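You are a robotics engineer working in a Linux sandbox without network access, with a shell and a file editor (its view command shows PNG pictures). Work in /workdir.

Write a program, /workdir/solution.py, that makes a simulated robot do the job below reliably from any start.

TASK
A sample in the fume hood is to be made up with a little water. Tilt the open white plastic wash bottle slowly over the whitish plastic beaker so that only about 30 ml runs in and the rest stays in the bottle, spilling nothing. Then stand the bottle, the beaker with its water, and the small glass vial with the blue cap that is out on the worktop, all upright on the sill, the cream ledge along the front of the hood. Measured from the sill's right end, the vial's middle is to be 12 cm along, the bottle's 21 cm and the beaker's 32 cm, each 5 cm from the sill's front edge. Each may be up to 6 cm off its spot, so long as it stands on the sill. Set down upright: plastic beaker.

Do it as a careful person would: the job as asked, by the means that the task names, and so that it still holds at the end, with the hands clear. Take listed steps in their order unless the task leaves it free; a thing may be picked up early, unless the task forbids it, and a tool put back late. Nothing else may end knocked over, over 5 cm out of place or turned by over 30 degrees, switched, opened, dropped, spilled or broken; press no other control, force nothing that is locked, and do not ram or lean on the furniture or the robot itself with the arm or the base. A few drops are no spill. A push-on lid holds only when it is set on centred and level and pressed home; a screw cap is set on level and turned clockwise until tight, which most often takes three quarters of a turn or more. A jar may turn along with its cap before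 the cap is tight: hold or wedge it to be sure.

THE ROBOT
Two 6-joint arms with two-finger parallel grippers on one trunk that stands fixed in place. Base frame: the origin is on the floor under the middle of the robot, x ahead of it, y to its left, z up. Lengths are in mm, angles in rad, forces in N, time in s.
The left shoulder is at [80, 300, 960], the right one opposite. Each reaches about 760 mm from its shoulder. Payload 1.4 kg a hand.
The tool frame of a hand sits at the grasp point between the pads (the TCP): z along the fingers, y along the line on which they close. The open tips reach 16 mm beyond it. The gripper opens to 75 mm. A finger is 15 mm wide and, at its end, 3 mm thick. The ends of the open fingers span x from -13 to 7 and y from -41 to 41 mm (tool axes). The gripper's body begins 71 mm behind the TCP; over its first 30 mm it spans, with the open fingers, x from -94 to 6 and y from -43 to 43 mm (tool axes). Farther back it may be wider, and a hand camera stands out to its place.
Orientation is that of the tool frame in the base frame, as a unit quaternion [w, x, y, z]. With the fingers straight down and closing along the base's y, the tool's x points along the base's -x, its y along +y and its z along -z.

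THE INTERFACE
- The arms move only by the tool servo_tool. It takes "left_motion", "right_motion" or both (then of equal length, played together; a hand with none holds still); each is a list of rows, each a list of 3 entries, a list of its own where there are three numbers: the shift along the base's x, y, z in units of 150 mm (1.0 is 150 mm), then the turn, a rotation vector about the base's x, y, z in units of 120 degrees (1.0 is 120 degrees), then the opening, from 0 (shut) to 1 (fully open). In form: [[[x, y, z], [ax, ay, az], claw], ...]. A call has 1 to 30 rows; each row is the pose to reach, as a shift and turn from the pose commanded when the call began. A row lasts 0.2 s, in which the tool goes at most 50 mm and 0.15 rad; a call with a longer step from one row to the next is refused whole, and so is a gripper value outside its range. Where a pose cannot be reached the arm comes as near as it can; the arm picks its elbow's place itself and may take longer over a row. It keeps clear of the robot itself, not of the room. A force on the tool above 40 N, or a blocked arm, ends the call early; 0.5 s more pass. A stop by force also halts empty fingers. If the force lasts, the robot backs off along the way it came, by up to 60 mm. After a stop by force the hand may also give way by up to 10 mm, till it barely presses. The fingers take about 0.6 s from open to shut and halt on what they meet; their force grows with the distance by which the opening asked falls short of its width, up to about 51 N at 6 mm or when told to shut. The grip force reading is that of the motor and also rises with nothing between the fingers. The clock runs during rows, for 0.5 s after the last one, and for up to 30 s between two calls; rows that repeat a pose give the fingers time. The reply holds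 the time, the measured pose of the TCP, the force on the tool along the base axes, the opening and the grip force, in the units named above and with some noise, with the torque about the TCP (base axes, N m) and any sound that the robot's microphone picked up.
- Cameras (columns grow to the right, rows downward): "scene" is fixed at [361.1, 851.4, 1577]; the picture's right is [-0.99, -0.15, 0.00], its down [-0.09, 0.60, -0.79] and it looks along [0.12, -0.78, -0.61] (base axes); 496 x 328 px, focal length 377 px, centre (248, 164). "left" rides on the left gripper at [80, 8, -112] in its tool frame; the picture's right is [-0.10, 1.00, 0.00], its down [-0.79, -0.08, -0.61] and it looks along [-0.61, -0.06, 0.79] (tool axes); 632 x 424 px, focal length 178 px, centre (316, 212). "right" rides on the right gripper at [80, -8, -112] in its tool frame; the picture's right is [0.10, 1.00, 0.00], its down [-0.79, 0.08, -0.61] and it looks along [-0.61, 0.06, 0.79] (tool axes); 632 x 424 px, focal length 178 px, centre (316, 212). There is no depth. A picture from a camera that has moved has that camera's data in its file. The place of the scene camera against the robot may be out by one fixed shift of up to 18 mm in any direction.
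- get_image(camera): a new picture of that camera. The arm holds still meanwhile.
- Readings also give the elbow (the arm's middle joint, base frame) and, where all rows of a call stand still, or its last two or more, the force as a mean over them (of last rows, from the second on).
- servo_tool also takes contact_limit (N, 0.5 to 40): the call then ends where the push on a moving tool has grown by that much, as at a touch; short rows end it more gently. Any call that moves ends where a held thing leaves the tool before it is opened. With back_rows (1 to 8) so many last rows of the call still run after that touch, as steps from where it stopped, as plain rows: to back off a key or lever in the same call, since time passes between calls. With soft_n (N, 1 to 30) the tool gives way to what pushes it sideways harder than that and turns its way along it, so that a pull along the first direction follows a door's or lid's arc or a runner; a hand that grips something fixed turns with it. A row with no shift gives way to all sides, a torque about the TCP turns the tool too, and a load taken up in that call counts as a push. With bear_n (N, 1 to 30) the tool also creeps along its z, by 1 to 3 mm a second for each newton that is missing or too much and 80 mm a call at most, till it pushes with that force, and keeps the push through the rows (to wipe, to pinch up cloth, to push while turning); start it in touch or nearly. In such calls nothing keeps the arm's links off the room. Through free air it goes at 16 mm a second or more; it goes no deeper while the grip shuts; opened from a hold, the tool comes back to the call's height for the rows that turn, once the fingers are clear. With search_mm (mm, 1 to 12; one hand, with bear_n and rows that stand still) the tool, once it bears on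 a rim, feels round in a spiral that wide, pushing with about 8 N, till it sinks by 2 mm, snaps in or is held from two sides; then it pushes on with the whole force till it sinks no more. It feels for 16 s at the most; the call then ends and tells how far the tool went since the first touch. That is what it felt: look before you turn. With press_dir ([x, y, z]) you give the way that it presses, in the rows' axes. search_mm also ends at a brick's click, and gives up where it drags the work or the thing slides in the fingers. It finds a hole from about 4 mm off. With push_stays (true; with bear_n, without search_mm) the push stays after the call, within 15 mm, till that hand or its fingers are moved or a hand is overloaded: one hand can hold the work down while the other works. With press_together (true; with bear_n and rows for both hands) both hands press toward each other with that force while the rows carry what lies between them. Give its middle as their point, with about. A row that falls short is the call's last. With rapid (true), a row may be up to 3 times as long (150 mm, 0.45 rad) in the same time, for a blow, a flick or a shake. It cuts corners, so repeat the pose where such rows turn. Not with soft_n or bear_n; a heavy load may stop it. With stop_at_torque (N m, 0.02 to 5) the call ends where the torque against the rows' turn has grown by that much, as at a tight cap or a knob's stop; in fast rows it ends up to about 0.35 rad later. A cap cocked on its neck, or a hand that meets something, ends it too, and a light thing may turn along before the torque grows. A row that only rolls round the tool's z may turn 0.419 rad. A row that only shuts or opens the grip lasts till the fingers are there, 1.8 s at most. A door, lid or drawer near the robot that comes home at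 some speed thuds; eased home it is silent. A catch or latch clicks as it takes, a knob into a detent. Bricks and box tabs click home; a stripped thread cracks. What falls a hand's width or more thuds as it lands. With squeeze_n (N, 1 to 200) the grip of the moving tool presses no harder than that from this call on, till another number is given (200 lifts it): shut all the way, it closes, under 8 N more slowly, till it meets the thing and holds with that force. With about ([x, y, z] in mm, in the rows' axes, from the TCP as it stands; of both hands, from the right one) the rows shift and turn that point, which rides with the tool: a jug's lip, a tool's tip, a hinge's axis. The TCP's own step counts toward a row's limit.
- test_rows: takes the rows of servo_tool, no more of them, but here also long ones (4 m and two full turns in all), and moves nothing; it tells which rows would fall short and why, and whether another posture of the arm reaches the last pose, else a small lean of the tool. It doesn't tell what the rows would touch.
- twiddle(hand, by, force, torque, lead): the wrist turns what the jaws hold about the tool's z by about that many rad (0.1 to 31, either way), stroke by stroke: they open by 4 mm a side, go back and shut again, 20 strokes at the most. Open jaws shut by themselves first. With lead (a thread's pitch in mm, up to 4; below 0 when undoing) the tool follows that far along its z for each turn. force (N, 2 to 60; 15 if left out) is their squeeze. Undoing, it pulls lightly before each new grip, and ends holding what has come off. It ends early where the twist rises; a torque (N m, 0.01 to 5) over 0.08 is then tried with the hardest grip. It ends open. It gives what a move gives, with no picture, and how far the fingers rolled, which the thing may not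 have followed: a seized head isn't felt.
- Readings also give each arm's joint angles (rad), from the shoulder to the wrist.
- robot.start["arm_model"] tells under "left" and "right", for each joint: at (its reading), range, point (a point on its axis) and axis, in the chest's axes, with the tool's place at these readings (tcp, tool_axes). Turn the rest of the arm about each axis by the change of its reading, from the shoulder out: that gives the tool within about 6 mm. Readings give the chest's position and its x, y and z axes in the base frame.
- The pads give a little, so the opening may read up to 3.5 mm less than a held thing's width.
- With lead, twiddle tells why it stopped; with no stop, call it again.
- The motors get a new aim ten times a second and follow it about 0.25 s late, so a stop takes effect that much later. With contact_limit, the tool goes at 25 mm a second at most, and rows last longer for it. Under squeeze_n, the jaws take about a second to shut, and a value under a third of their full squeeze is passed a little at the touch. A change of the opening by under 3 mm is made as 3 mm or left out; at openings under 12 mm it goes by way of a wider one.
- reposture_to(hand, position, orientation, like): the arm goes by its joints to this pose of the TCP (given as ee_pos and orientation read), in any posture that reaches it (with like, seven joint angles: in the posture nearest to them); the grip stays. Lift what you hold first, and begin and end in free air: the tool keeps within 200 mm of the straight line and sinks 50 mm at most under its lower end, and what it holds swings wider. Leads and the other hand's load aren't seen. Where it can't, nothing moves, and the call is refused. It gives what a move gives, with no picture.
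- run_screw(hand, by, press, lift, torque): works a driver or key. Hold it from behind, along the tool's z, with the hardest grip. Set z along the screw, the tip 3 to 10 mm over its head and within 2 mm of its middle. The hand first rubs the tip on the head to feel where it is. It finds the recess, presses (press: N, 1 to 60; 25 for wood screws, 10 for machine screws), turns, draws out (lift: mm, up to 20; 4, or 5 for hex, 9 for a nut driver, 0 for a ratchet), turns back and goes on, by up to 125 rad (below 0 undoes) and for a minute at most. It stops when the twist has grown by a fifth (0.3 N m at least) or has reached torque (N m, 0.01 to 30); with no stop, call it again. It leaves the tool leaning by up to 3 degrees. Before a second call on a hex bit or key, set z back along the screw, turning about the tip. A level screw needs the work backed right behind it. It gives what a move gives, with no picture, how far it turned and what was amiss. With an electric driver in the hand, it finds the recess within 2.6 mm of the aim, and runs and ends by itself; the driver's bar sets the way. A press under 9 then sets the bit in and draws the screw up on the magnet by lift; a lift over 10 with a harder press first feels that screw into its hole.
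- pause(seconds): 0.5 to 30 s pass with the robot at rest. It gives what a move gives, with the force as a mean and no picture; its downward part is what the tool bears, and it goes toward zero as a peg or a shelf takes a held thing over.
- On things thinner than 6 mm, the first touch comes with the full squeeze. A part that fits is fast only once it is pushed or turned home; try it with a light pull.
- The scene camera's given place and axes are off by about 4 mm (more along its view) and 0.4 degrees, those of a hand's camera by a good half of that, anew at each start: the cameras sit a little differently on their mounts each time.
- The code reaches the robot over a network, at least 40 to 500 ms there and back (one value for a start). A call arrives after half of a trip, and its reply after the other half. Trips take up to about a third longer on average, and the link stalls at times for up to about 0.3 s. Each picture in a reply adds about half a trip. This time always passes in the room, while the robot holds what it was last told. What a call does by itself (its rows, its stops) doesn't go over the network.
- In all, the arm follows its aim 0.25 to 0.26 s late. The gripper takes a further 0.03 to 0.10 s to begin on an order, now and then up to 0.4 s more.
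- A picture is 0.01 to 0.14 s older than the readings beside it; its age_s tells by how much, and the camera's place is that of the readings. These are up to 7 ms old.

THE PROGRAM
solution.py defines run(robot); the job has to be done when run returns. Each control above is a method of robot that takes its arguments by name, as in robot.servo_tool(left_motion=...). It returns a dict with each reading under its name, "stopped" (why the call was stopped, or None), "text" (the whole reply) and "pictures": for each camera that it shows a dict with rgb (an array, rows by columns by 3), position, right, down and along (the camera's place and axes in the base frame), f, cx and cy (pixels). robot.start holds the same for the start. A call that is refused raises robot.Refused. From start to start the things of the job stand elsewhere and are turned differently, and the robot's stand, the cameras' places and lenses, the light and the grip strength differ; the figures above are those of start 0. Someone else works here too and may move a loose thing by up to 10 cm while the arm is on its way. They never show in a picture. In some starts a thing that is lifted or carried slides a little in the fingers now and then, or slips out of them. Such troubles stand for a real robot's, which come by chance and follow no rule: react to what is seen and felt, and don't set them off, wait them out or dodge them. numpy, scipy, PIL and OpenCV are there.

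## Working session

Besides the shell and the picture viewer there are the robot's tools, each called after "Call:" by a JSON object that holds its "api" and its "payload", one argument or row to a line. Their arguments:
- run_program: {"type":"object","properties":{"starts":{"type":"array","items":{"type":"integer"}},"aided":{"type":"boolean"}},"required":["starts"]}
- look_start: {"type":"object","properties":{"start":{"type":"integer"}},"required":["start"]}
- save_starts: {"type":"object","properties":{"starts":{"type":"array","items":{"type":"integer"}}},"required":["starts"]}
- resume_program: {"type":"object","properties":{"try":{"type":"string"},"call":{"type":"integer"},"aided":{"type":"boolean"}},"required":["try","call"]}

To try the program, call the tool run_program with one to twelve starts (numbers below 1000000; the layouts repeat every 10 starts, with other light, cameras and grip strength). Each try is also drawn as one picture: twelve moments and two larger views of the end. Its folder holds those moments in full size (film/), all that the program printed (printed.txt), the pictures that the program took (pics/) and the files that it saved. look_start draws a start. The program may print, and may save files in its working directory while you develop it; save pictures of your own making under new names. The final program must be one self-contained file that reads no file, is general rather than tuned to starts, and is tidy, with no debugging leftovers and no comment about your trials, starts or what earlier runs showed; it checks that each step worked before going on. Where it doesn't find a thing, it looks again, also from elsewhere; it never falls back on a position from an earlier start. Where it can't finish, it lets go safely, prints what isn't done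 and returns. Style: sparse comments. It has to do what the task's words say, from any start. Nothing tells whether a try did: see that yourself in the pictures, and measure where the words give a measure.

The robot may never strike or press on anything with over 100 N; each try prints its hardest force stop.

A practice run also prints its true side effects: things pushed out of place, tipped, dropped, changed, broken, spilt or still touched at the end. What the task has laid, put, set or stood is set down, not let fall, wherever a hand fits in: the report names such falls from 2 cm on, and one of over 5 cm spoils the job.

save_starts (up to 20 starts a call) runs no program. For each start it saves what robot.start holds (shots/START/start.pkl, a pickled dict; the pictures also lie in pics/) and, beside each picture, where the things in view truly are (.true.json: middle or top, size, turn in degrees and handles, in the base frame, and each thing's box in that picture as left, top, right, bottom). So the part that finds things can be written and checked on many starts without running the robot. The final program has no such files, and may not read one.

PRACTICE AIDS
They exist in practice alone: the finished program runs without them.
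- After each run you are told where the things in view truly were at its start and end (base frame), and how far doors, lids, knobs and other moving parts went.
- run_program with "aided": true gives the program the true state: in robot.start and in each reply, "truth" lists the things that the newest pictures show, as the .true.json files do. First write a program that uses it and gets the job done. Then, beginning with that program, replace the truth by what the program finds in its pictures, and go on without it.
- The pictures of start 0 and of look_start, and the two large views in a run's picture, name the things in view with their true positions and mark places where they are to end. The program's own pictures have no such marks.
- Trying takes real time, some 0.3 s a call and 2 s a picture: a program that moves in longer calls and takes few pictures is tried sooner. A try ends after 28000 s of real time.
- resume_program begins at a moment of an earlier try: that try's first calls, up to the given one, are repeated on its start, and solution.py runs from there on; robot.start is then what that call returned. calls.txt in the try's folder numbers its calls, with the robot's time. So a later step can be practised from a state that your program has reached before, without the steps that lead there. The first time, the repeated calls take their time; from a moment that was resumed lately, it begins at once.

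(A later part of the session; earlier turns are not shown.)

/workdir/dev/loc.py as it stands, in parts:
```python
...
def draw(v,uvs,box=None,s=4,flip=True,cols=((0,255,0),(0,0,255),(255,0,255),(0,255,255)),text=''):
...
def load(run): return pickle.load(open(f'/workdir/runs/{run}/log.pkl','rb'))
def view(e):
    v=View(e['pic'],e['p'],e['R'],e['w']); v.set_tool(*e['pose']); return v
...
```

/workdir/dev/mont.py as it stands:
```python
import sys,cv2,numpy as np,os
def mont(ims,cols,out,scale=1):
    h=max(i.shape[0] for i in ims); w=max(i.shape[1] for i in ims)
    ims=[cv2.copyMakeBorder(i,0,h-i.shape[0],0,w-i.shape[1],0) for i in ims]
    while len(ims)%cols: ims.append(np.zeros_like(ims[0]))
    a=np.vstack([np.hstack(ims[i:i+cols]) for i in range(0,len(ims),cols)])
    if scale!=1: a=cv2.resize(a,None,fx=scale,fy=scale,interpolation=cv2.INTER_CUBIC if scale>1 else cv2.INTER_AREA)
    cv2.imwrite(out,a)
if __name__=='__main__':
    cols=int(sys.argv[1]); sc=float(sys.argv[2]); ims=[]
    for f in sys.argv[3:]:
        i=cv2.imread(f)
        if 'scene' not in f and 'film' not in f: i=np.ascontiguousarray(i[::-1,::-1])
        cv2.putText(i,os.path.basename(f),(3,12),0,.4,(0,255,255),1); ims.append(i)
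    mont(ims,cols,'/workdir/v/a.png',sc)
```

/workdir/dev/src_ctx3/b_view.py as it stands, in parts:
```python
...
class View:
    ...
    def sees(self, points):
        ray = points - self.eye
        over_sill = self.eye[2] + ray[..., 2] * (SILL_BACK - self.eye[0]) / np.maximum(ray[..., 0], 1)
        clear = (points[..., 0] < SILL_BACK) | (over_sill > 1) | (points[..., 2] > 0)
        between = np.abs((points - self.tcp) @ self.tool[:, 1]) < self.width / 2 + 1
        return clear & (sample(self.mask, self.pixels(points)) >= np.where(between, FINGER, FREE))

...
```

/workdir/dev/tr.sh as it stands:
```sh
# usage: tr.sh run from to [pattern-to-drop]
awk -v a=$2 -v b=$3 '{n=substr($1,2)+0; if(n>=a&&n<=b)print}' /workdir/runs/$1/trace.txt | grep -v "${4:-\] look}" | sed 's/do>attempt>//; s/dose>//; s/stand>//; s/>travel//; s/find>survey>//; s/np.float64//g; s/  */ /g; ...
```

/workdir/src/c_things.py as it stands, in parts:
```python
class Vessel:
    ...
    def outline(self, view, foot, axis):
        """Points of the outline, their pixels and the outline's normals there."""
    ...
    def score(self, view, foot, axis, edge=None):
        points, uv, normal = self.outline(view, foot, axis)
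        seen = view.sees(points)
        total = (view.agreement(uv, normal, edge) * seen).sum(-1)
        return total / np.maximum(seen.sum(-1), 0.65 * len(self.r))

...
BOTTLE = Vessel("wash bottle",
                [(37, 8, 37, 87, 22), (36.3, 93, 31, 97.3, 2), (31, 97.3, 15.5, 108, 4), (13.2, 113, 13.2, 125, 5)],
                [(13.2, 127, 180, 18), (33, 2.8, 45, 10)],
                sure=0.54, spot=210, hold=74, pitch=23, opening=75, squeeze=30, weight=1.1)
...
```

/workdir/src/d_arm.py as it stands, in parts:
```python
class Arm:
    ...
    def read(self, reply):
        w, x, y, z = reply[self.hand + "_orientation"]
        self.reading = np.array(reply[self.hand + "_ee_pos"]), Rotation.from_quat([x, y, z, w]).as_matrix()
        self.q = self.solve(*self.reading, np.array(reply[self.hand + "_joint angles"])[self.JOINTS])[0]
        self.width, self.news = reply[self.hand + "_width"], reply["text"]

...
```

Call:
{"api": "run_program", "payload": {
  "starts": [20,22,24,21],
  "aided": true
}}

```text
start 20: the program ran to its end; ended at 445 s after 202 calls; force stops 0; side effects: none; picture: runs/009_start20/film.png
truly, at the start (base frame, mm): wash bottle middle [648.0, -154.0, 960.0], turned -90.0 degrees; plastic beaker middle [637.0, 36.0, 946.0], turned -90.0 degrees; hood sill top [564.0, 150.0, 918.0], turned -90.0 degrees; sample vial middle [720.0, -140.0, 936.0], turned -90.0 degrees; pink sill note middle [548.0, 371.0, 917.0], turned -90.0 degrees; steel cannula middle [556.0, 425.0, 923.0], turned -83.0 degrees; mantle plug middle [489.0, -343.0, 944.0], turned -90.0 degrees; stirrer knob middle [631.0, 448.0, 919.0], turned to 120.0 degrees (shut 0.0, open 240.0); desiccator tube middle [602.0, -213.0, 848.0];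 water feed hose middle [685.0, 186.0, 997.0]; nitrogen knob middle [465.0, -328.0, 1177.0], turned to 0.0 degrees (shut 0.0, open 180.0); blue retort stand middle [728.0, 215.0, 1166.0], turned -90.0 degrees; mantle cord middle [567.0, -18.0, 850.0]; heating mantle middle [745.0, 397.0, 976.0], turned -90.0 degrees; three-neck flask middle [745.0, 397.0, 1011.0], turned -90.0 degrees; packing slab middle [353.0, 682.0, 839.0], turned -90.0 degrees
truly, at the end (base frame, mm): wash bottle middle [552.0, -64.0, 981.0], turned -88.0 degrees; plastic beaker middle [565.0, 25.0, 965.0], turned -122.0 degrees; hood sill top [564.0, 150.0, 918.0], turned -90.0 degrees; sample vial middle [553.0, -142.0, 958.0], turned -86.0 degrees; blue cap middle [553.0, -142.0, 991.0], turned -86.0 degrees; nitrogen knob middle [465.0, -328.0, 1177.0], turned to 0.0 degrees (shut 0.0, open 180.0); mantle socket switch middle [491.0, -310.0, 959.0], turned to -4.0 degrees (shut -8.0, open 8.0); pink sill note middle [548.0, 371.0, 917.0], turned -90.0 degrees; steel cannula middle [556.0, 425.0, 923.0], turned -83.0 degrees; mantle plug middle [489.0, -343.0, 944.0], turned -90.0 degrees; water feed hose middle [685.0, 186.0, 997.0]; mantle cord middle [567.0, -18.0, 850.0]; desiccator tube middle [602.0, -213.0, 848.0]; blue retort stand middle [728.0, 215.0, 1166.0], turned -90.0 degrees; stirrer knob middle [631.0, 448.0, 919.0], turned to 120.0 degrees (shut 0.0, open 240.0); red marker middle [697.0, -45.0, 903.0], turned -92.0 degrees
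truly, parts that move: stirrer knob turns from 0 (shut) to 240 (open) degrees: 120 at the start, 120 to 120 on the way, 120 at the end; nitrogen knob turns from 0 (shut) to 180 (open) degrees: 0 at the start, 0 to 0 on the way, 0 at the end; hood light switch turns from -8 (shut) to 8 (open) degrees: 8 at the start, 8 to 8 on the way, 8 at the end; hood fan switch turns from -8 (shut) to 8 (open) degrees: 8 at the start, 8 to 8 on the way, 8 at the end; mantle socket switch turns from -8 (shut) to 8 (open) degrees: 0.1 at the start, -10.5 to 11.1 on the way, -4 at the end; desiccator stopcock turns from 0 (shut) to 90 (open) degrees: 0 at the start, 0 to 0 on the way, 0 at the end; side clamp screw turns from 0 (shut) to 180 (open) degrees: 0 at the start, 0 to 0 on the way, 0 at the end; mantle plus key slides from 0 (shut) to 2 (open) mm: -0 at the start, -0 to -0 on the way, -0 at the end
v 80.3 t 98.9 v 54.4 t 99.5 v 54.2 t 100.5 dose: a pose is out of the right arm's reach
dose: a pose is out of the right arm's reach
dose: a pose is out of the right arm's reach
dose: a pose is out of the right arm's reach
dose: a pose is out of the right arm's reach
dose: a pose is out of the right arm's reach
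Done, with about 26 ml in the beaker.

start 22: the program ran to its end; ended at 274 s after 123 calls; force stops 0; side effects: none; picture: runs/009_start22/film.png
truly, at the start (base frame, mm): wash bottle middle [548.0, -104.0, 960.0], turned -90.0 degrees; plastic beaker middle [537.0, 86.0, 946.0], turned -90.0 degrees; hood sill top [464.0, 200.0, 918.0], turned -90.0 degrees; sample vial middle [620.0, -90.0, 936.0], turned -90.0 degrees; pink sill note middle [448.0, 421.0, 917.0], turned -90.0 degrees; steel cannula middle [456.0, 475.0, 923.0], turned -83.0 degrees; mantle plug middle [389.0, -293.0, 944.0], turned -90.0 degrees; mantle socket switch middle [391.0, -260.0, 959.0], turned to 0.7 degrees (shut -8.0, open 8.0); nitrogen knob middle [365.0, -278.0, 1177.0], turned to 0.0 degrees (shut 0.0, open 180.0); water feed hose middle [585.0, 236.0, 997.0]; blue retort stand middle [628.0, 265.0, 1166.0], turned -90.0 degrees; rubber septum middle [646.0, 412.0, 1066.0], turned -90.0 degrees; large joint clip middle [637.0, 447.0, 1069.0], turned -90.0 degrees; mantle cord middle [467.0, 32.0, 850.0]; foil collar middle [645.0, 447.0, 1045.0], turned -90.0 degrees; three-neck flask middle [645.0, 447.0, 1011.0], turned -90.0 degrees
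truly, at the end (base frame, mm): wash bottle middle [450.0, -13.0, 981.0], turned -79.0 degrees; plastic beaker middle [466.0, 77.0, 965.0], turned -106.0 degrees; hood sill top [464.0, 200.0, 918.0], turned -90.0 degrees; sample vial middle [456.0, -92.0, 958.0], turned -78.0 degrees; blue cap middle [456.0, -92.0, 991.0], turned -78.0 degrees; nitrogen knob middle [365.0, -278.0, 1177.0], turned to 0.0 degrees (shut 0.0, open 180.0); mantle socket switch middle [391.0, -260.0, 959.0], turned to -0.5 degrees (shut -8.0, open 8.0); pink sill note middle [448.0, 421.0, 917.0], turned -90.0 degrees; steel cannula middle [456.0, 475.0, 923.0], turned -83.0 degrees; mantle plug middle [389.0, -293.0, 944.0], turned -90.0 degrees; water feed hose middle [585.0, 236.0, 997.0]; mantle cord middle [467.0, 32.0, 850.0]; desiccator tube middle [502.0, -163.0, 848.0]; blue retort stand middle [628.0, 265.0, 1166.0], turned -90.0 degrees; stirrer knob middle [531.0, 498.0, 919.0], turned to 120.0 degrees (shut 0.0, open 240.0); red marker middle [597.0, 5.0, 903.0], turned -92.0 degrees
truly, parts that move: mantle socket switch turns from -8 (shut) to 8 (open) degrees: 0.7 at the start, -10.6 to 9.7 on the way, -0.5 at the end; nitrogen knob turns from 0 (shut) to 180 (open) degrees: 0 at the start, 0 to 0 on the way, 0 at the end; stirrer knob turns from 0 (shut) to 240 (open) degrees: 120 at the start, 120 to 120 on the way, 120 at the end; desiccator stopcock turns from 0 (shut) to 90 (open) degrees: 0 at the start, 0 to 0 on the way, 0 at the end; mantle plus key slides from 0 (shut) to 2 (open) mm: -0 at the start, -0 to -0 on the way, -0 at the end; side clamp screw turns from 0 (shut) to 180 (open) degrees: 0 at the start, 0 to 0 on the way, 0 at the end; side clamp slides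 from -143 (shut) to 352 (open) mm: -0 at the start, -0 to -0 on the way, -0 at the end; mantle minus key slides from 0 (shut) to 2 (open) mm: -0 at the start, -0 to -0 on the way, -0 at the end
v 83.0 t 98.3 v 49.8 Done, with about 33 ml in the beaker.

start 24: the program ran to its end; ended at 352 s after 146 calls; force stops 0; side effects: none; picture: runs/009_start24/film.png
truly, at the start (base frame, mm): wash bottle middle [598.0, -154.0, 960.0], turned -90.0 degrees; plastic beaker middle [587.0, 36.0, 946.0], turned -90.0 degrees; hood sill top [514.0, 150.0, 918.0], turned -90.0 degrees; sample vial middle [670.0, -140.0, 936.0], turned -90.0 degrees; pink sill note middle [498.0, 371.0, 917.0], turned -90.0 degrees; steel cannula middle [506.0, 425.0, 923.0], turned -83.0 degrees; mantle socket switch middle [441.0, -310.0, 959.0], turned to -2.5 degrees (shut -8.0, open 8.0); mantle plug middle [439.0, -343.0, 944.0], turned -90.0 degrees; mantle minus key middle [585.0, 352.0, 922.0], slid to -0.0 (shut 0.0, open 2.0); mantle plus key middle [585.0, 352.0, 935.0], slid to -0.0 (shut 0.0, open 2.0); stirrer knob middle [581.0, 448.0, 919.0], turned to 120.0 degrees (shut 0.0, open 240.0); desiccator tube middle [552.0, -213.0, 848.0]; water feed hose middle [635.0, 186.0, 997.0]; blue retort stand middle [678.0, 215.0, 1166.0], turned -90.0 degrees; mantle cord middle [517.0, -18.0, 850.0]; heating mantle middle [695.0, 397.0, 976.0], turned -90.0 degrees
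truly, at the end (base frame, mm): wash bottle middle [507.0, -55.0, 981.0], turned -88.0 degrees; plastic beaker middle [519.0, 32.0, 965.0], turned -135.0 degrees; hood sill top [514.0, 150.0, 918.0], turned -90.0 degrees; sample vial middle [500.0, -143.0, 958.0], turned -87.0 degrees; blue cap middle [500.0, -143.0, 991.0], turned -87.0 degrees; nitrogen knob middle [415.0, -328.0, 1177.0], turned to 0.0 degrees (shut 0.0, open 180.0); pink sill note middle [498.0, 371.0, 917.0], turned -90.0 degrees; mantle socket switch middle [441.0, -310.0, 959.0], turned to -3.4 degrees (shut -8.0, open 8.0); steel cannula middle [506.0, 425.0, 923.0], turned -83.0 degrees; mantle plug middle [439.0, -343.0, 944.0], turned -90.0 degrees; water feed hose middle [637.0, 186.0, 997.0]; mantle cord middle [517.0, -18.0, 850.0]; desiccator tube middle [552.0, -213.0, 848.0]; stirrer knob middle [581.0, 448.0, 919.0], turned to 120.0 degrees (shut 0.0, open 240.0); blue retort stand middle [678.0, 215.0, 1166.0], turned -90.0 degrees; rubber septum middle [696.0, 362.0, 1066.0], turned -90.0 degrees
truly, parts that move: mantle socket switch turns from -8 (shut) to 8 (open) degrees: -2.5 at the start, -8.7 to 8.4 on the way, -3.4 at the end; mantle minus key slides from 0 (shut) to 2 (open) mm: -0 at the start, -0 to -0 on the way, -0 at the end; mantle plus key slides from 0 (shut) to 2 (open) mm: -0 at the start, -0 to -0 on the way, -0 at the end; stirrer knob turns from 0 (shut) to 240 (open) degrees: 120 at the start, 120 to 120 on the way, 120 at the end; nitrogen knob turns from 0 (shut) to 180 (open) degrees: 0 at the start, 0 to 0 on the way, 0 at the end; desiccator stopcock turns from 0 (shut) to 90 (open) degrees: 0 at the start, 0 to 0 on the way, 0 at the end; side clamp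 screw turns from 0 (shut) to 180 (open) degrees: 0 at the start, 0 to 0 on the way, 0 at the end; side clamp slides from -143 (shut) to 352 (open) mm: -0 at the start, -0 to -0 on the way, -0 at the end
v 89.5 t 97.1 v 69.0 t 98.6 v 54.4 Done, with about 35 ml in the beaker.

start 21: the program ran to its end; ended at 305 s after 147 calls; force stops 0; side effects: none; picture: runs/009_start21/film.png
truly, at the start (base frame, mm): wash bottle middle [652.0, -135.0, 960.0], turned 86.0 degrees; plastic beaker middle [637.0, 36.0, 946.0], turned -90.0 degrees; hood sill top [564.0, 150.0, 918.0], turned -90.0 degrees; sample vial middle [720.0, -140.0, 936.0], turned -90.0 degrees; pink sill note middle [548.0, 371.0, 917.0], turned -90.0 degrees; steel cannula middle [556.0, 425.0, 923.0], turned -83.0 degrees; mantle plug middle [489.0, -343.0, 944.0], turned -90.0 degrees; stirrer knob middle [631.0, 448.0, 919.0], turned to 120.0 degrees (shut 0.0, open 240.0); desiccator tube middle [602.0, -213.0, 848.0]; water feed hose middle [685.0, 186.0, 997.0]; nitrogen knob middle [465.0, -328.0, 1177.0], turned to 0.0 degrees (shut 0.0, open 180.0); blue retort stand middle [728.0, 215.0, 1166.0], turned -90.0 degrees; mantle cord middle [567.0, -18.0, 850.0]; heating mantle middle [745.0, 397.0, 976.0], turned -90.0 degrees; three-neck flask middle [745.0, 397.0, 1011.0], turned -90.0 degrees; packing slab middle [353.0, 682.0, 839.0], turned -90.0 degrees
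truly, at the end (base frame, mm): wash bottle middle [556.0, -52.0, 981.0], turned 90.0 degrees; plastic beaker middle [570.0, 31.0, 965.0], turned -137.0 degrees; hood sill top [564.0, 150.0, 918.0], turned -90.0 degrees; sample vial middle [553.0, -142.0, 958.0], turned -89.0 degrees; blue cap middle [553.0, -142.0, 991.0], turned -89.0 degrees; nitrogen knob middle [465.0, -328.0, 1177.0], turned to 0.0 degrees (shut 0.0, open 180.0); mantle socket switch middle [491.0, -310.0, 959.0], turned to -3.1 degrees (shut -8.0, open 8.0); pink sill note middle [548.0, 371.0, 917.0], turned -90.0 degrees; steel cannula middle [556.0, 425.0, 923.0], turned -83.0 degrees; mantle plug middle [489.0, -343.0, 944.0], turned -90.0 degrees; water feed hose middle [685.0, 186.0, 997.0]; mantle cord middle [567.0, -18.0, 850.0]; desiccator tube middle [602.0, -213.0, 848.0]; blue retort stand middle [728.0, 215.0, 1166.0], turned -90.0 degrees; stirrer knob middle [631.0, 448.0, 919.0], turned to 120.0 degrees (shut 0.0, open 240.0); rubber septum middle [746.0, 362.0, 1066.0], turned -90.0 degrees
truly, parts that move: stirrer knob turns from 0 (shut) to 240 (open) degrees: 120 at the start, 120 to 120 on the way, 120 at the end; nitrogen knob turns from 0 (shut) to 180 (open) degrees: 0 at the start, 0 to 0 on the way, 0 at the end; mantle socket switch turns from -8 (shut) to 8 (open) degrees: 0.9 at the start, -10.3 to 9.5 on the way, -3.1 at the end; desiccator stopcock turns from 0 (shut) to 90 (open) degrees: 0 at the start, 0 to 0 on the way, 0 at the end; mantle plus key slides from 0 (shut) to 2 (open) mm: -0 at the start, -0 to -0 on the way, -0 at the end; side clamp screw turns from 0 (shut) to 180 (open) degrees: 0 at the start, 0 to 0 on the way, 0 at the end; side clamp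 slides from -143 (shut) to 352 (open) mm: -0 at the start, -0 to -0 on the way, -0 at the end; mantle minus key slides from 0 (shut) to 2 (open) mm: -0 at the start, -0 to -0 on the way, -0 at the end
v 87.8 t 97.6 dose: a pose is out of the right arm's reach
dose: a pose is out of the right arm's reach
dose: a pose is out of the right arm's reach
dose: a pose is out of the right arm's reach
dose: a pose is out of the right arm's reach
dose: a pose is out of the right arm's reach
Not done: 0 ml were poured instead of 30
```

```bash
cd /workdir; sh dev/tr.sh 009_start21 19 62 | cut -c1-175; echo; grep -h "level\|volume [0-9.]* p\|tipped\|plan" runs/009_start2[024]/trace.txt | sed 's/np.float64//g' | cut -c1-120
```

```text
[19 39s] hand bottle [146.8 132.7 12.4] tilt 0.3 score 0.79 tool [1.5 -2.5 3.1] pitch 27.1 roll 0.4 | mid [147. 132. 76.] true [149. 124. 77.] 1
[20 42s] move right volume 8 to [144. 134.3 149.8] miss [-1.5 -0.8 4.2] [0. -0.3 -0.2] bias [1 3 -4 -3 -2 1] w 71.0
[21 44s] move right volume 7 to [107.4 171.9 164.8] miss [-0.1 1.4 -5.9] [0. 0.6 0.4] bias [1 -1 -8 -2 3 0] w 71.0
[23 47s] hand bottle [110.9 173.8 83. ] tilt 1.4 score 0.74 tool [2.3 -2.8 3. ] pitch 28.4 roll -0.1 | mid [110. 173. 147.] true [114. 162. 147.] 1
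[24 49s] move right volume 3 to [110.8 160.1 171.4] miss [-0.2 0.3 4. ] [0.2 -0.5 0.1] bias [1 2 -6 -1 3 1] w 71.0
[26 51s] hand bottle [110.8 157.7 98.4] tilt 1.6 score 0.74 tool [2.5 -2.7 3. ] pitch 28.5 roll -0.1 | mid [113. 158. 162.] true [116. 150. 162.] 4
[27 54s] move right volume 3 to [114. 147.8 177.5] miss [0.4 0.5 2.7] [-0. 0. -0.] bias [1 -5 2 -9 3 1] w 70.7
[29 56s] hand bottle [112.2 146.3 98.9] tilt 3.6 score 0.70 tool [6.1 -2.6 5.9] pitch 29.3 roll -0.3 | mid [116. 147. 162.] true [119. 137. 161.] 4
[29 56s] level 25.27850505169985 [24.8 25.1 26.8]
[29 56s] volume 87.8 poured 0.0
[30 60s] move left survey>park 12 to [-60. 490. 150.] miss [-0. 0.4 -0.7] [0.2 0.1 0.1] bias [-1 4 -4 -1 -3 2] w 74.9
[31 60s] all beaker [138. 292.7 -20.4] tilt 9.1 score 0.75 tool [-138.8 -49.9 259.1] pitch 57.1 roll 6.5 | mid [136. 300. 25.] true [132. 296. 28.] 7
[31 60s] all vial [211. 129.7 -24.2] tilt 0.4 score 0.35 tool [-261.3 -156.3 353.1] pitch 50.5 roll 0.4 | mid [211. 130. 16.] true [215. 120. 18.] 0
[31 60s] plan 125.00000000000001 23 [138.2 301.9 144.4] ((82.51967702839751), (97.45158705062833)) 1.1s
[32 66s] move right tip 7 to [109.9 197.8 170.2] miss [0.1 0.3 0.7] [0. -0.3 -0.3] bias [-1 -2 -4 -3 -2 -1] w 70.7
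[33 66s] hand bottle [108.5 197.7 93.4] tilt 0.7 score 0.72 tool [6.6 -2.7 6. ] pitch 29.8 roll -0.2 | mid [108. 197. 157.] true [117. 185. 150.] 1
[33 66s] near beaker [122.7 302.4 -7.2] tilt 6.1 score 0.84 tool [72.9 81.8 127.3] pitch 27.1 roll 5.7 | mid [121. 307. 39.] true [132. 296. 28.] 7
[33 66s] plan 125.00000000000001 27 [123.6 306.9 155.2] ((82.51967702839751), (97.45158705062833)) 0.8s
[34 69s] move right tip 3 to [95.5 203. 170.6] miss [0.7 -0.8 -3.2] [-0.1 0.2 -0.1] bias [0 -3 -9 0 -2 -2] w 70.7
[36 80s] move right tip 48 to [146.3 269.3 148.5] miss [-0.5 1.3 6.3] [1. -0.5 0.3] bias [0 0 -2 -1 4 -5] w 70.7
[37 80s] hand bottle [200. 194.1 141.8] tilt 82.5 score 0.74 tool [6.7 -3.1 5.7] pitch 29.3 roll -0.2 | mid [165. 246. 150.] true [170. 243. 142.] 83
[38 85s] move right tip 15 to [146.7 268.8 152.9] miss [0. 0.5 -8.2] [-0.3 0.8 0.3] bias [0 1 -10 4 8 -6] w 70.7
[39 85s] near beaker [139.5 293.2 -21.7] tilt 9.1 score 0.65 tool [-139.1 -49.7 260.5] pitch 57.2 roll 6.5 | mid [138. 300. 24.] true [132. 296. 28.] 7
[41 95s] move right tip 39 to [146.7 268.9 159. ] miss [0.6 -0.2 -1. ] [-0.2 0.1 -0.2] bias [1 -4 -2 -1 6 -5] w 70.7
[45 114s] move right tip 67 to [95.5 203.5 170.6] miss [0.9 -1.1 -0.9] [-0.7 -0.4 -0.2] bias [0 -4 -5 1 -1 0] w 70.7
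[45 114s] tipped 97.6 [93.5 97.5]
[46 117s] move right volume 7 to [107.6 172.6 170.6] miss [-2. -0.9 4.3] [0.1 0.1 0.3] bias [1 -1 2 -7 3 1] w 70.7
[48 119s] hand bottle [115.2 171. 91. ] tilt 5.7 score 0.64 tool [7.7 -2.6 6.4] pitch 35.0 roll -0.2 | mid [109. 170. 154.] true [117. 168. 153.] 5
[50 123s] TROUBLE a pose is out of the right arm's reach
[51 124s] move right volume 3 to [108.5 172.4 172. ] miss [0. -0.5 3.8] [0.2 -0.5 -0.2] bias [1 2 3 -6 3 0] w 70.7
[53 127s] hand bottle [112.2 171.3 92.9] tilt 1.9 score 0.69 tool [8.1 -2.7 6.4] pitch 35.8 roll -0.4 | mid [110. 170. 156.] true [118. 171. 154.] 1
[55 131s] TROUBLE a pose is out of the right arm's reach
[56 132s] move right volume 3 to [108.9 172.6 172.3] miss [0.9 -0.4 0.8] [0.1 -0.3 -0.1] bias [1 4 -1 0 3 0] w 70.7
[58 135s] hand bottle [111.8 169.9 89.5] tilt 0.5 score 0.68 tool [8.1 -2.8 6.3] pitch 35.8 roll -0.3 | mid [111. 170. 153.] true [119. 170. 150.] 2
[60 139s] TROUBLE a pose is out of the right arm's reach
[61 140s] move right volume 3 to [108.9 172.6 172.3] miss [-0.3 -0.2 0.5] [-0.2 -0. 0.1] bias [1 3 2 -3 3 2] w 70.7

[29 54s] level 23.389117428809122 [23.3 23.5 25. ]
[29 54s] volume 80.3 poured 0.0
[31 58s] plan 125.00000000000001 23 [137.6 293.8 143.8] ((83.75778207809667), (98.83737630242767)) 1.2s
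[33 64s] plan 130.0 27 [131.4 295.7 147.6] ((83.75778207809667), (98.83737630242767)) 0.8s
[45 112s] tipped 98.9 [94.8 98.8]
[54 126s] level 16.8485004900004 [17.  16.8 16.7]
[54 126s] volume 54.4 poured 25.9
[56 128s] plan 135.0 27 [137.4 298.2 144.1] ((87.9066007751212), (99.72408229290129)) 0.9s
[58 134s] plan 125.00000000000001 23 [135.9 301.2 145.7] ((87.9066007751212), (99.72408229290129)) 1.2s
[69 180s] tipped 99.5 [98.9 99.7]
[78 193s] level 16.78165978583223 [16.6 17.  16.8]
[78 193s] volume 54.2 poured 26.2
[79 193s] plan 130.0 27 [139.6 293.9 143.6] ((88.44597763869747), (100.29426487495907)) 1.5s
[81 201s] plan 125.00000000000001 27 [131.1 288.  151.1] ((88.44597763869747), (100.29426487495907)) 1.6s
[92 247s] tipped 100.5 [ 99.4 100.3]
[29 57s] level 24.072555284634465 [23.9 24.3 25.3]
[29 57s] volume 83.0 poured 0.0
[31 60s] plan 135.0 38 [139.9 296.6 133.9] ((83.30627081239015), (98.3279326290097)) 0.2s
[33 66s] plan 130.0 38 [130.1 297.2 135.6] ((83.30627081239015), (98.3279326290097)) 0.2s
[45 115s] tipped 98.3 [94.3 98.3]
[54 129s] level 15.689047801304824 [15.7 15.7 15.7]
[54 129s] volume 49.8 poured 33.2
[29 58s] level 25.713247836779743 [25.7 25.7 25.7]
[29 58s] volume 89.5 poured 0.0
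[31 62s] plan 130.0 38 [138.8 294.2 132. ] ((82.23986440498072), (97.14272403441196)) 0.2s
[33 67s] plan 125.00000000000001 38 [131.4 300.6 137.3] ((82.23986440498072), (97.14272403441196)) 0.1s
[45 118s] tipped 97.1 [93.2 97.1]
[54 133s] level 20.53823939413705 [20.8 20.5 20.3]
[54 133s] volume 69.0 poured 20.5
[56 135s] plan 125.00000000000001 38 [139.2 296.1 134.6] ((85.69686007607123), (98.86868409216619)) 0.1s
[58 140s] plan 125.00000000000001 38 [132.5 298.6 140.3] ((85.69686007607123), (98.86868409216619)) 0.1s
[70 189s] tipped 98.6 [96.7 98.9]
[79 204s] level 16.844015389082212 [16.9 17.  16.5]
[79 204s] volume 54.4 poured 35.1
```

```bash
cd /workdir; for s in 20 22 24 21; do echo == $s; grep "bottle" runs/009_start$s/trace.txt | grep " hand \| near " | awk '{n=substr($1,2)+0; if(n>=15&&n<=100)print}' | sed 's/wash bottle//; s/\[ */[/g; s/  */ /g' | sed -E 's/^(\[[0-9]+) [0-9]+s\] (hand|near) \[[^]]*\]/\1 \2/; s/\| mid.*true \[[^]]*\]/T/' | head -24; done
```

```text
== 20
[15 near tilt 1.0 score 0.80 tool [6.3 0.5 -1.5] pitch 27.0 roll 0.4 T 0
[19 hand tilt 1.0 score 0.71 tool [5.8 -0.2 -1.4] pitch 26.1 roll -0.3 T 1
[23 hand tilt 1.9 score 0.77 tool [6.2 -0.3 -0.1] pitch 28.9 roll -0.0 T 1
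[26 hand tilt 1.9 score 0.80 tool [6.5 -0.6 0.1] pitch 28.9 roll -0.0 T 5
[29 hand tilt 4.0 score 0.79 tool [6.3 -0.6 0.5] pitch 29.0 roll -0.1 T 7
[33 hand tilt 0.6 score 0.72 tool [6.4 -0.5 0.4] pitch 28.3 roll 0.1 T 3
[37 hand tilt 83.8 score 0.74 tool [5.9 -1. -2.2] pitch 26.2 roll -0.2 T 85
[48 hand tilt 0.8 score 0.71 tool [6.1 -0.3 -1.5] pitch 26.4 roll -0.4 T 1
[51 hand tilt 1.4 score 0.72 tool [5.7 -0.4 -1.4] pitch 26.6 roll -0.4 T 2
[54 hand tilt 1.5 score 0.78 tool [6.2 -0.7 0.1] pitch 29.1 roll 0.1 T 4
[58 hand tilt 0.5 score 0.77 tool [6.6 -0.1 -0.1] pitch 29.0 roll 0.5 T 3
[62 hand tilt 87.7 score 0.64 tool [3. -2. 0.1] pitch 26.5 roll -0.1 T 87
[72 hand tilt 0.6 score 0.73 tool [7.3 -0.6 -3.9] pitch 27.1 roll -0.5 T 1
[75 hand tilt 1.0 score 0.71 tool [7.5 -0.4 -3.4] pitch 27.5 roll -0.6 T 2
[78 hand tilt 4.2 score 0.71 tool [7.5 -0.5 -3.6] pitch 27.2 roll -0.5 T 5
[81 hand tilt 2.0 score 0.62 tool [8.1 -0.2 -4. ] pitch 28.6 roll -0.2 T 3
[85 hand tilt 88.4 score 0.73 tool [8.2 -0.9 -3.4] pitch 29.1 roll 0.0 T 88
[95 hand tilt 3.6 score 0.68 tool [9.7 -0.4 -3.5] pitch 32.6 roll -0.1 T 3
[98 hand tilt 0.7 score 0.65 tool [10.1 -0.5 -3.4] pitch 33.1 roll -0.3 T 2
== 22
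[15 near tilt 1.4 score 0.81 tool [7.1 0.8 -0.4] pitch 27.2 roll 0.1 T 0
[19 hand tilt 0.6 score 0.69 tool [7.7 1.5 -0.4] pitch 26.1 roll 0.2 T 1
[23 hand tilt 0.4 score 0.59 tool [8.2 1.5 -0.2] pitch 26.1 roll 0.1 T 0
[26 hand tilt 1.0 score 0.72 tool [6.1 1.3 0.7] pitch 29.3 roll -0.1 T 3
[29 hand tilt 4.2 score 0.73 tool [6.6 1.4 0.7] pitch 29.6 roll -0.0 T 8
[33 hand tilt 1.3 score 0.77 tool [6.6 1.6 0.7] pitch 28.3 roll 0.7 T 4
[37 hand tilt 82.4 score 0.70 tool [6.8 1.6 -0.6] pitch 28.6 roll 0.5 T 84
[48 hand tilt 0.2 score 0.76 tool [6.5 1.2 0. ] pitch 27.9 roll 0.5 T 2
[51 hand tilt 1.3 score 0.77 tool [6.9 1. 0.3] pitch 28.3 roll 0.6 T 4
[54 hand tilt 3.9 score 0.80 tool [6.7 1.1 0.5] pitch 28.2 roll 0.6 T 6
[56 hand tilt 0.7 score 0.77 tool [6.5 1.2 -0. ] pitch 28.3 roll 0.4 T 3
[58 hand tilt 0.3 score 0.78 tool [6.5 1.5 0.3] pitch 28.4 roll 0.5 T 2
[60 hand tilt 1.4 score 0.81 tool [6.3 1.4 -0.7] pitch 26.7 roll 0.2 T 2
[65 near tilt 1.4 score 0.77 tool [6.8 5.2 92.2] pitch 29.6 roll 0.2 T 0
== 24
[15 near tilt 0.2 score 0.79 tool [6.2 2.4 -0.2] pitch 25.3 roll 0.2 T 0
[19 hand tilt 1.3 score 0.83 tool [6.6 2.9 0.7] pitch 27.8 roll 0.5 T 1
[23 hand tilt 0.2 score 0.75 tool [6.6 2.9 0.6] pitch 27.9 roll 0.4 T 2
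[26 hand tilt 2.2 score 0.73 tool [6.8 2.6 0.7] pitch 27.9 roll 0.4 T 4
[29 hand tilt 3.7 score 0.76 tool [6.9 3.1 1. ] pitch 28.2 roll 0.4 T 6
[33 hand tilt 1.7 score 0.73 tool [6.5 2.9 0.7] pitch 26.6 roll 0.4 T 2
[37 hand tilt 82.0 score 0.77 tool [6. 2.2 -0.8] pitch 25.6 roll 0.1 T 82
[48 hand tilt 1.7 score 0.72 tool [7.2 3.1 -1.7] pitch 27.6 roll -0.1 T 2
[51 hand tilt 0.5 score 0.75 tool [8.3 3. -2.6] pitch 28.6 roll 0.2 T 0
[54 hand tilt 4.2 score 0.72 tool [8.5 3. -2.4] pitch 28.6 roll 0.2 T 4
[58 hand tilt 0.4 score 0.75 tool [8.6 3.2 -2.5] pitch 28.8 roll 0.2 T 0
[62 hand tilt 85.1 score 0.76 tool [8.4 1.9 -2.7] pitch 29.1 roll 0.1 T 86
[73 hand tilt 0.9 score 0.70 tool [8.3 3.1 -2.2] pitch 30.3 roll 0.4 T 2
[76 hand tilt 0.6 score 0.74 tool [8.8 3. -2. ] pitch 31.0 roll 0.2 T 1
[79 hand tilt 4.4 score 0.76 tool [8.9 3.5 -1.8] pitch 31.1 roll 0.1 T 4
[81 hand tilt 0.4 score 0.82 tool [9. 2.8 -1.8] pitch 31.6 roll 0.1 T 1
[83 hand tilt 0.2 score 0.83 tool [9.1 3.2 -1.8] pitch 31.7 roll 0.2 T 1
[85 hand tilt 0.4 score 0.84 tool [8.8 2.6 -1.8] pitch 31.8 roll 0.2 T 0
[90 near tilt 0.8 score 0.83 tool [8.2 4.5 96.6] pitch 31.9 roll -0.1 T 0
== 21
[15 near tilt 1.1 score 0.81 tool [0.4 -1.6 3.1] pitch 27.1 roll 0.5 T 0
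[19 hand tilt 0.3 score 0.79 tool [1.5 -2.5 3.1] pitch 27.1 roll 0.4 T 1
[23 hand tilt 1.4 score 0.74 tool [2.3 -2.8 3. ] pitch 28.4 roll -0.1 T 1
[26 hand tilt 1.6 score 0.74 tool [2.5 -2.7 3. ] pitch 28.5 roll -0.1 T 4
[29 hand tilt 3.6 score 0.70 tool [6.1 -2.6 5.9] pitch 29.3 roll -0.3 T 4
[33 hand tilt 0.7 score 0.72 tool [6.6 -2.7 6. ] pitch 29.8 roll -0.2 T 1
[37 hand tilt 82.5 score 0.74 tool [6.7 -3.1 5.7] pitch 29.3 roll -0.2 T 83
[48 hand tilt 5.7 score 0.64 tool [7.7 -2.6 6.4] pitch 35.0 roll -0.2 T 5
[53 hand tilt 1.9 score 0.69 tool [8.1 -2.7 6.4] pitch 35.8 roll -0.4 T 1
[58 hand tilt 0.5 score 0.68 tool [8.1 -2.8 6.3] pitch 35.8 roll -0.3 T 2
[63 hand tilt 0.1 score 0.67 tool [8.1 -2.6 6.5] pitch 35.7 roll -0.3 T 3
[68 hand tilt 1.3 score 0.68 tool [8. -2.8 6.4] pitch 35.6 roll -0.3 T 3
[73 hand tilt 0.6 score 0.70 tool [7.9 -2.4 6.7] pitch 35.7 roll -0.4 T 3
[77 hand tilt 0.5 score 0.74 tool [8.4 -2.6 6.6] pitch 36.4 roll -0.4 T 2
[79 hand tilt 0.3 score 0.73 tool [8.3 -2.6 6.4] pitch 36.6 roll -0.3 T 3
[81 hand tilt 0.4 score 0.78 tool [8.2 -2.6 6.7] pitch 36.6 roll -0.2 T 2
[86 near tilt 0.4 score 0.79 tool [11.7 -1.8 104.5] pitch 35.2 roll -0.2 T 0
```

```bash
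cd /workdir; for s in 20 24; do sh dev/tr.sh 009_start$s 8 19 "xxx" | cut -c1-165; done
```

```text
[8 21s] move right pick 9 to [57.5 93.8 93.4] miss [-1.3 0. 1.2] [0.1 -0.3 -0.2] bias [2 0 1 -1 1 0] w 75.0
[9 21s] look 3 right pick n 2 tcp [56.9 94. 95.3] jump [0.8 0.2 0.6] [-0.1 -0.1 0.2]
[9 21s] near bottle [150. 103.2 -21.4] tilt 1.1 score 0.73 tool [-2.5 -0.8 104. ] pitch 24.5 roll -0.2 | mid [151. 103. 42.] true [143. 106. 42.] 0
[10 24s] move right pick 6 to [93.3 97. 81.1] miss [-0.3 1.6 1. ] [0. 0.2 0.2] bias [1 0 5 -7 2 0] w 75.0
[11 24s] look 4 right pick n 1 tcp [92.6 99. 82.3] jump [-0.4 0.4 0.2] [-0. 0.1 0. ]
[11 24s] near bottle [147.7 104.1 -22.2] tilt 2.0 score 0.75 tool [1.7 -1.2 65.5] pitch 24.3 roll -0.1 | mid [150. 104. 41.] true [143. 106. 42.] 0
[12 27s] move right pick 5 to [110.1 99.9 71.5] miss [-1.4 0.5 0.3] [-0.1 -0.2 0. ] bias [-1 3 0 -3 0 0] w 75.0
[13 27s] look 5 right pick n 1 tcp [109.1 99.7 71.7] jump [0.4 -0.7 -0.1] [-0.3 -0.2 0.1]
[13 27s] near bottle [147. 102.9 -21.4] tilt 1.7 score 0.76 tool [-0.1 -0.3 44.5] pitch 24.0 roll -0.1 | mid [149. 103. 42.] true [143. 106. 42.] 0
[14 31s] move right pick 15 to [147.3 103.3 53.4] miss [0.9 0.2 1. ] [0.1 -0.1 0.1] bias [-1 3 0 -3 0 0] w 75.0
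[15 31s] look 6 right pick n 1 tcp [147.8 104.4 55. ] jump [-0.4 0.9 0.6] [0.3 0.1 0. ]
[15 31s] near bottle [145.1 104.6 -24. ] tilt 1.0 score 0.80 tool [6.3 0.5 -1.5] pitch 27.0 roll 0.4 | mid [144. 104. 40.] true [143. 106. 42.] 0
[16 33s] grip right 72.0 33.0
[17 35s] move right pick 5 to [148. 104.4 58.2] miss [-0.2 -0.8 -1.3] [-0.2 0.5 0. ] bias [-1 3 0 -3 0 0] w 72.0
[18 38s] move right pick 8 to [148. 104.4 101.2] miss [0.7 -0.5 -6.7] [-0.4 0.7 0.1] bias [-1 -4 1 -5 0 0] w 72.0
[19 38s] look 7 right pick n 1 tcp [148.1 104.9 93.3] jump [-0.6 1. -1.2] [0.1 0.3 0.3]
[19 38s] hand bottle [143.1 104.8 14.8] tilt 1.0 score 0.71 tool [5.8 -0.2 -1.4] pitch 26.1 roll -0.3 | mid [144. 104. 78.] true [144. 104. 80.] 1
[8 21s] move right pick 8 to [58.3 98.7 93.6] miss [0.5 -2. 2.3] [0.1 0. -0. ] bias [0 5 -2 -3 1 0] w 75.1
[9 21s] look 3 right pick n 2 tcp [58.8 87.9 98.5] jump [-0.1 -8.8 2.5] [-1.1 -0.3 -0.1]
[9 21s] near bottle [145.1 109.7 -21.4] tilt 1.0 score 0.63 tool [2.8 7.9 98.8] pitch 26.8 roll -0.8 | mid [144. 110. 42.] true [143. 106. 42.] 0
[10 24s] move right pick 5 to [86.3 99.8 81.1] miss [0.7 -0.2 -0.2] [-0.2 0.1 -0.2] bias [0 3 1 -5 -3 1] w 75.1
[11 24s] look 4 right pick n 2 tcp [87.1 99.3 80.9] jump [0. -0.3 -0. ] [-0.1 0. 0.1]
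[11 24s] near bottle [145.9 110.4 -20.6] tilt 0.8 score 0.67 tool [-2.1 0.7 66.8] pitch 25.3 roll -0.5 | mid [147. 110. 43.] true [143. 106. 42.] 0
[12 27s] move right pick 6 to [107.2 103.3 73.1] miss [0.4 0.5 -0.9] [0. -0.1 -0.2] bias [-1 1 0 -3 -6 1] w 75.1
[13 27s] look 5 right pick n 1 tcp [108.1 103.5 72.4] jump [0.5 -0.3 0.2] [-0.2 -0.2 0.1]
[13 27s] near bottle [146. 109.7 -20.7] tilt 1.5 score 0.78 tool [-0.3 -0.1 44.7] pitch 24.3 roll 0.0 | mid [148. 110. 43.] true [143. 106. 42.] 0
[14 32s] move right pick 15 to [146.1 109.9 54.1] miss [1.7 -0.3 2.4] [0.2 -0.5 0.1] bias [-1 1 0 -3 -6 1] w 75.1
[15 32s] look 6 right pick n 1 tcp [147.6 110. 56.9] jump [-0.2 0.4 0.4] [0.1 0.1 -0. ]
[15 32s] near bottle [144.1 111.9 -22.6] tilt 0.2 score 0.79 tool [6.2 2.4 -0.2] pitch 25.3 roll 0.2 | mid [144. 112. 41.] true [145. 107. 42.] 0
[16 35s] grip right 72.2 26.8
[17 37s] move right pick 5 to [147.7 110.3 60.1] miss [-0.1 -0.5 -1.6] [-0.1 0.2 0.1] bias [-1 1 0 -3 -6 1] w 72.2
[18 40s] move right pick 8 to [147.7 110.3 101.7] miss [-0.4 -0.5 -3.8] [-0.2 0.7 0.1] bias [-1 -2 1 -7 -5 1] w 72.2
[19 40s] look 7 right pick n 1 tcp [146.6 110.7 96.9] jump [-0.7 0.8 -1. ] [0.2 0.3 0.2]
[19 40s] hand bottle [145.4 113.2 16.7] tilt 1.3 score 0.83 tool [6.6 2.9 0.7] pitch 27.8 roll 0.5 | mid [144. 113. 80.] true [144. 107. 81.] 1
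```

```bash
cd /workdir/dev; cat > t39.py <<'E'
exec(open('loc.py').read())
L=load('009_start20'); ims=[]
g=lambda e:[f for f in e['fits'] if f[0]=='wash bottle'][-1][1:3]
v7=view(L[7]); f,a=g(L[7]); fh,ah=(f-v7.tcp)@v7.tool,a@v7.tool
v=view(L[9]); box=np.array([235,55,390,270])
for foot,axis in ((v.tcp+v.tool@fh,v.tool@ah),g(L[9])):
    p,uv,n=BOTTLE.outline(v,foot,axis); ims.append(draw(v,[uv[v.sees(p)]],box=box,s=4.4,text='%.2f'%BOTTLE.score(v,foot,axis)))
mont(ims,2,'/workdir/v/a.png')
E
python3 t39.py
```

```text
(no output)
```

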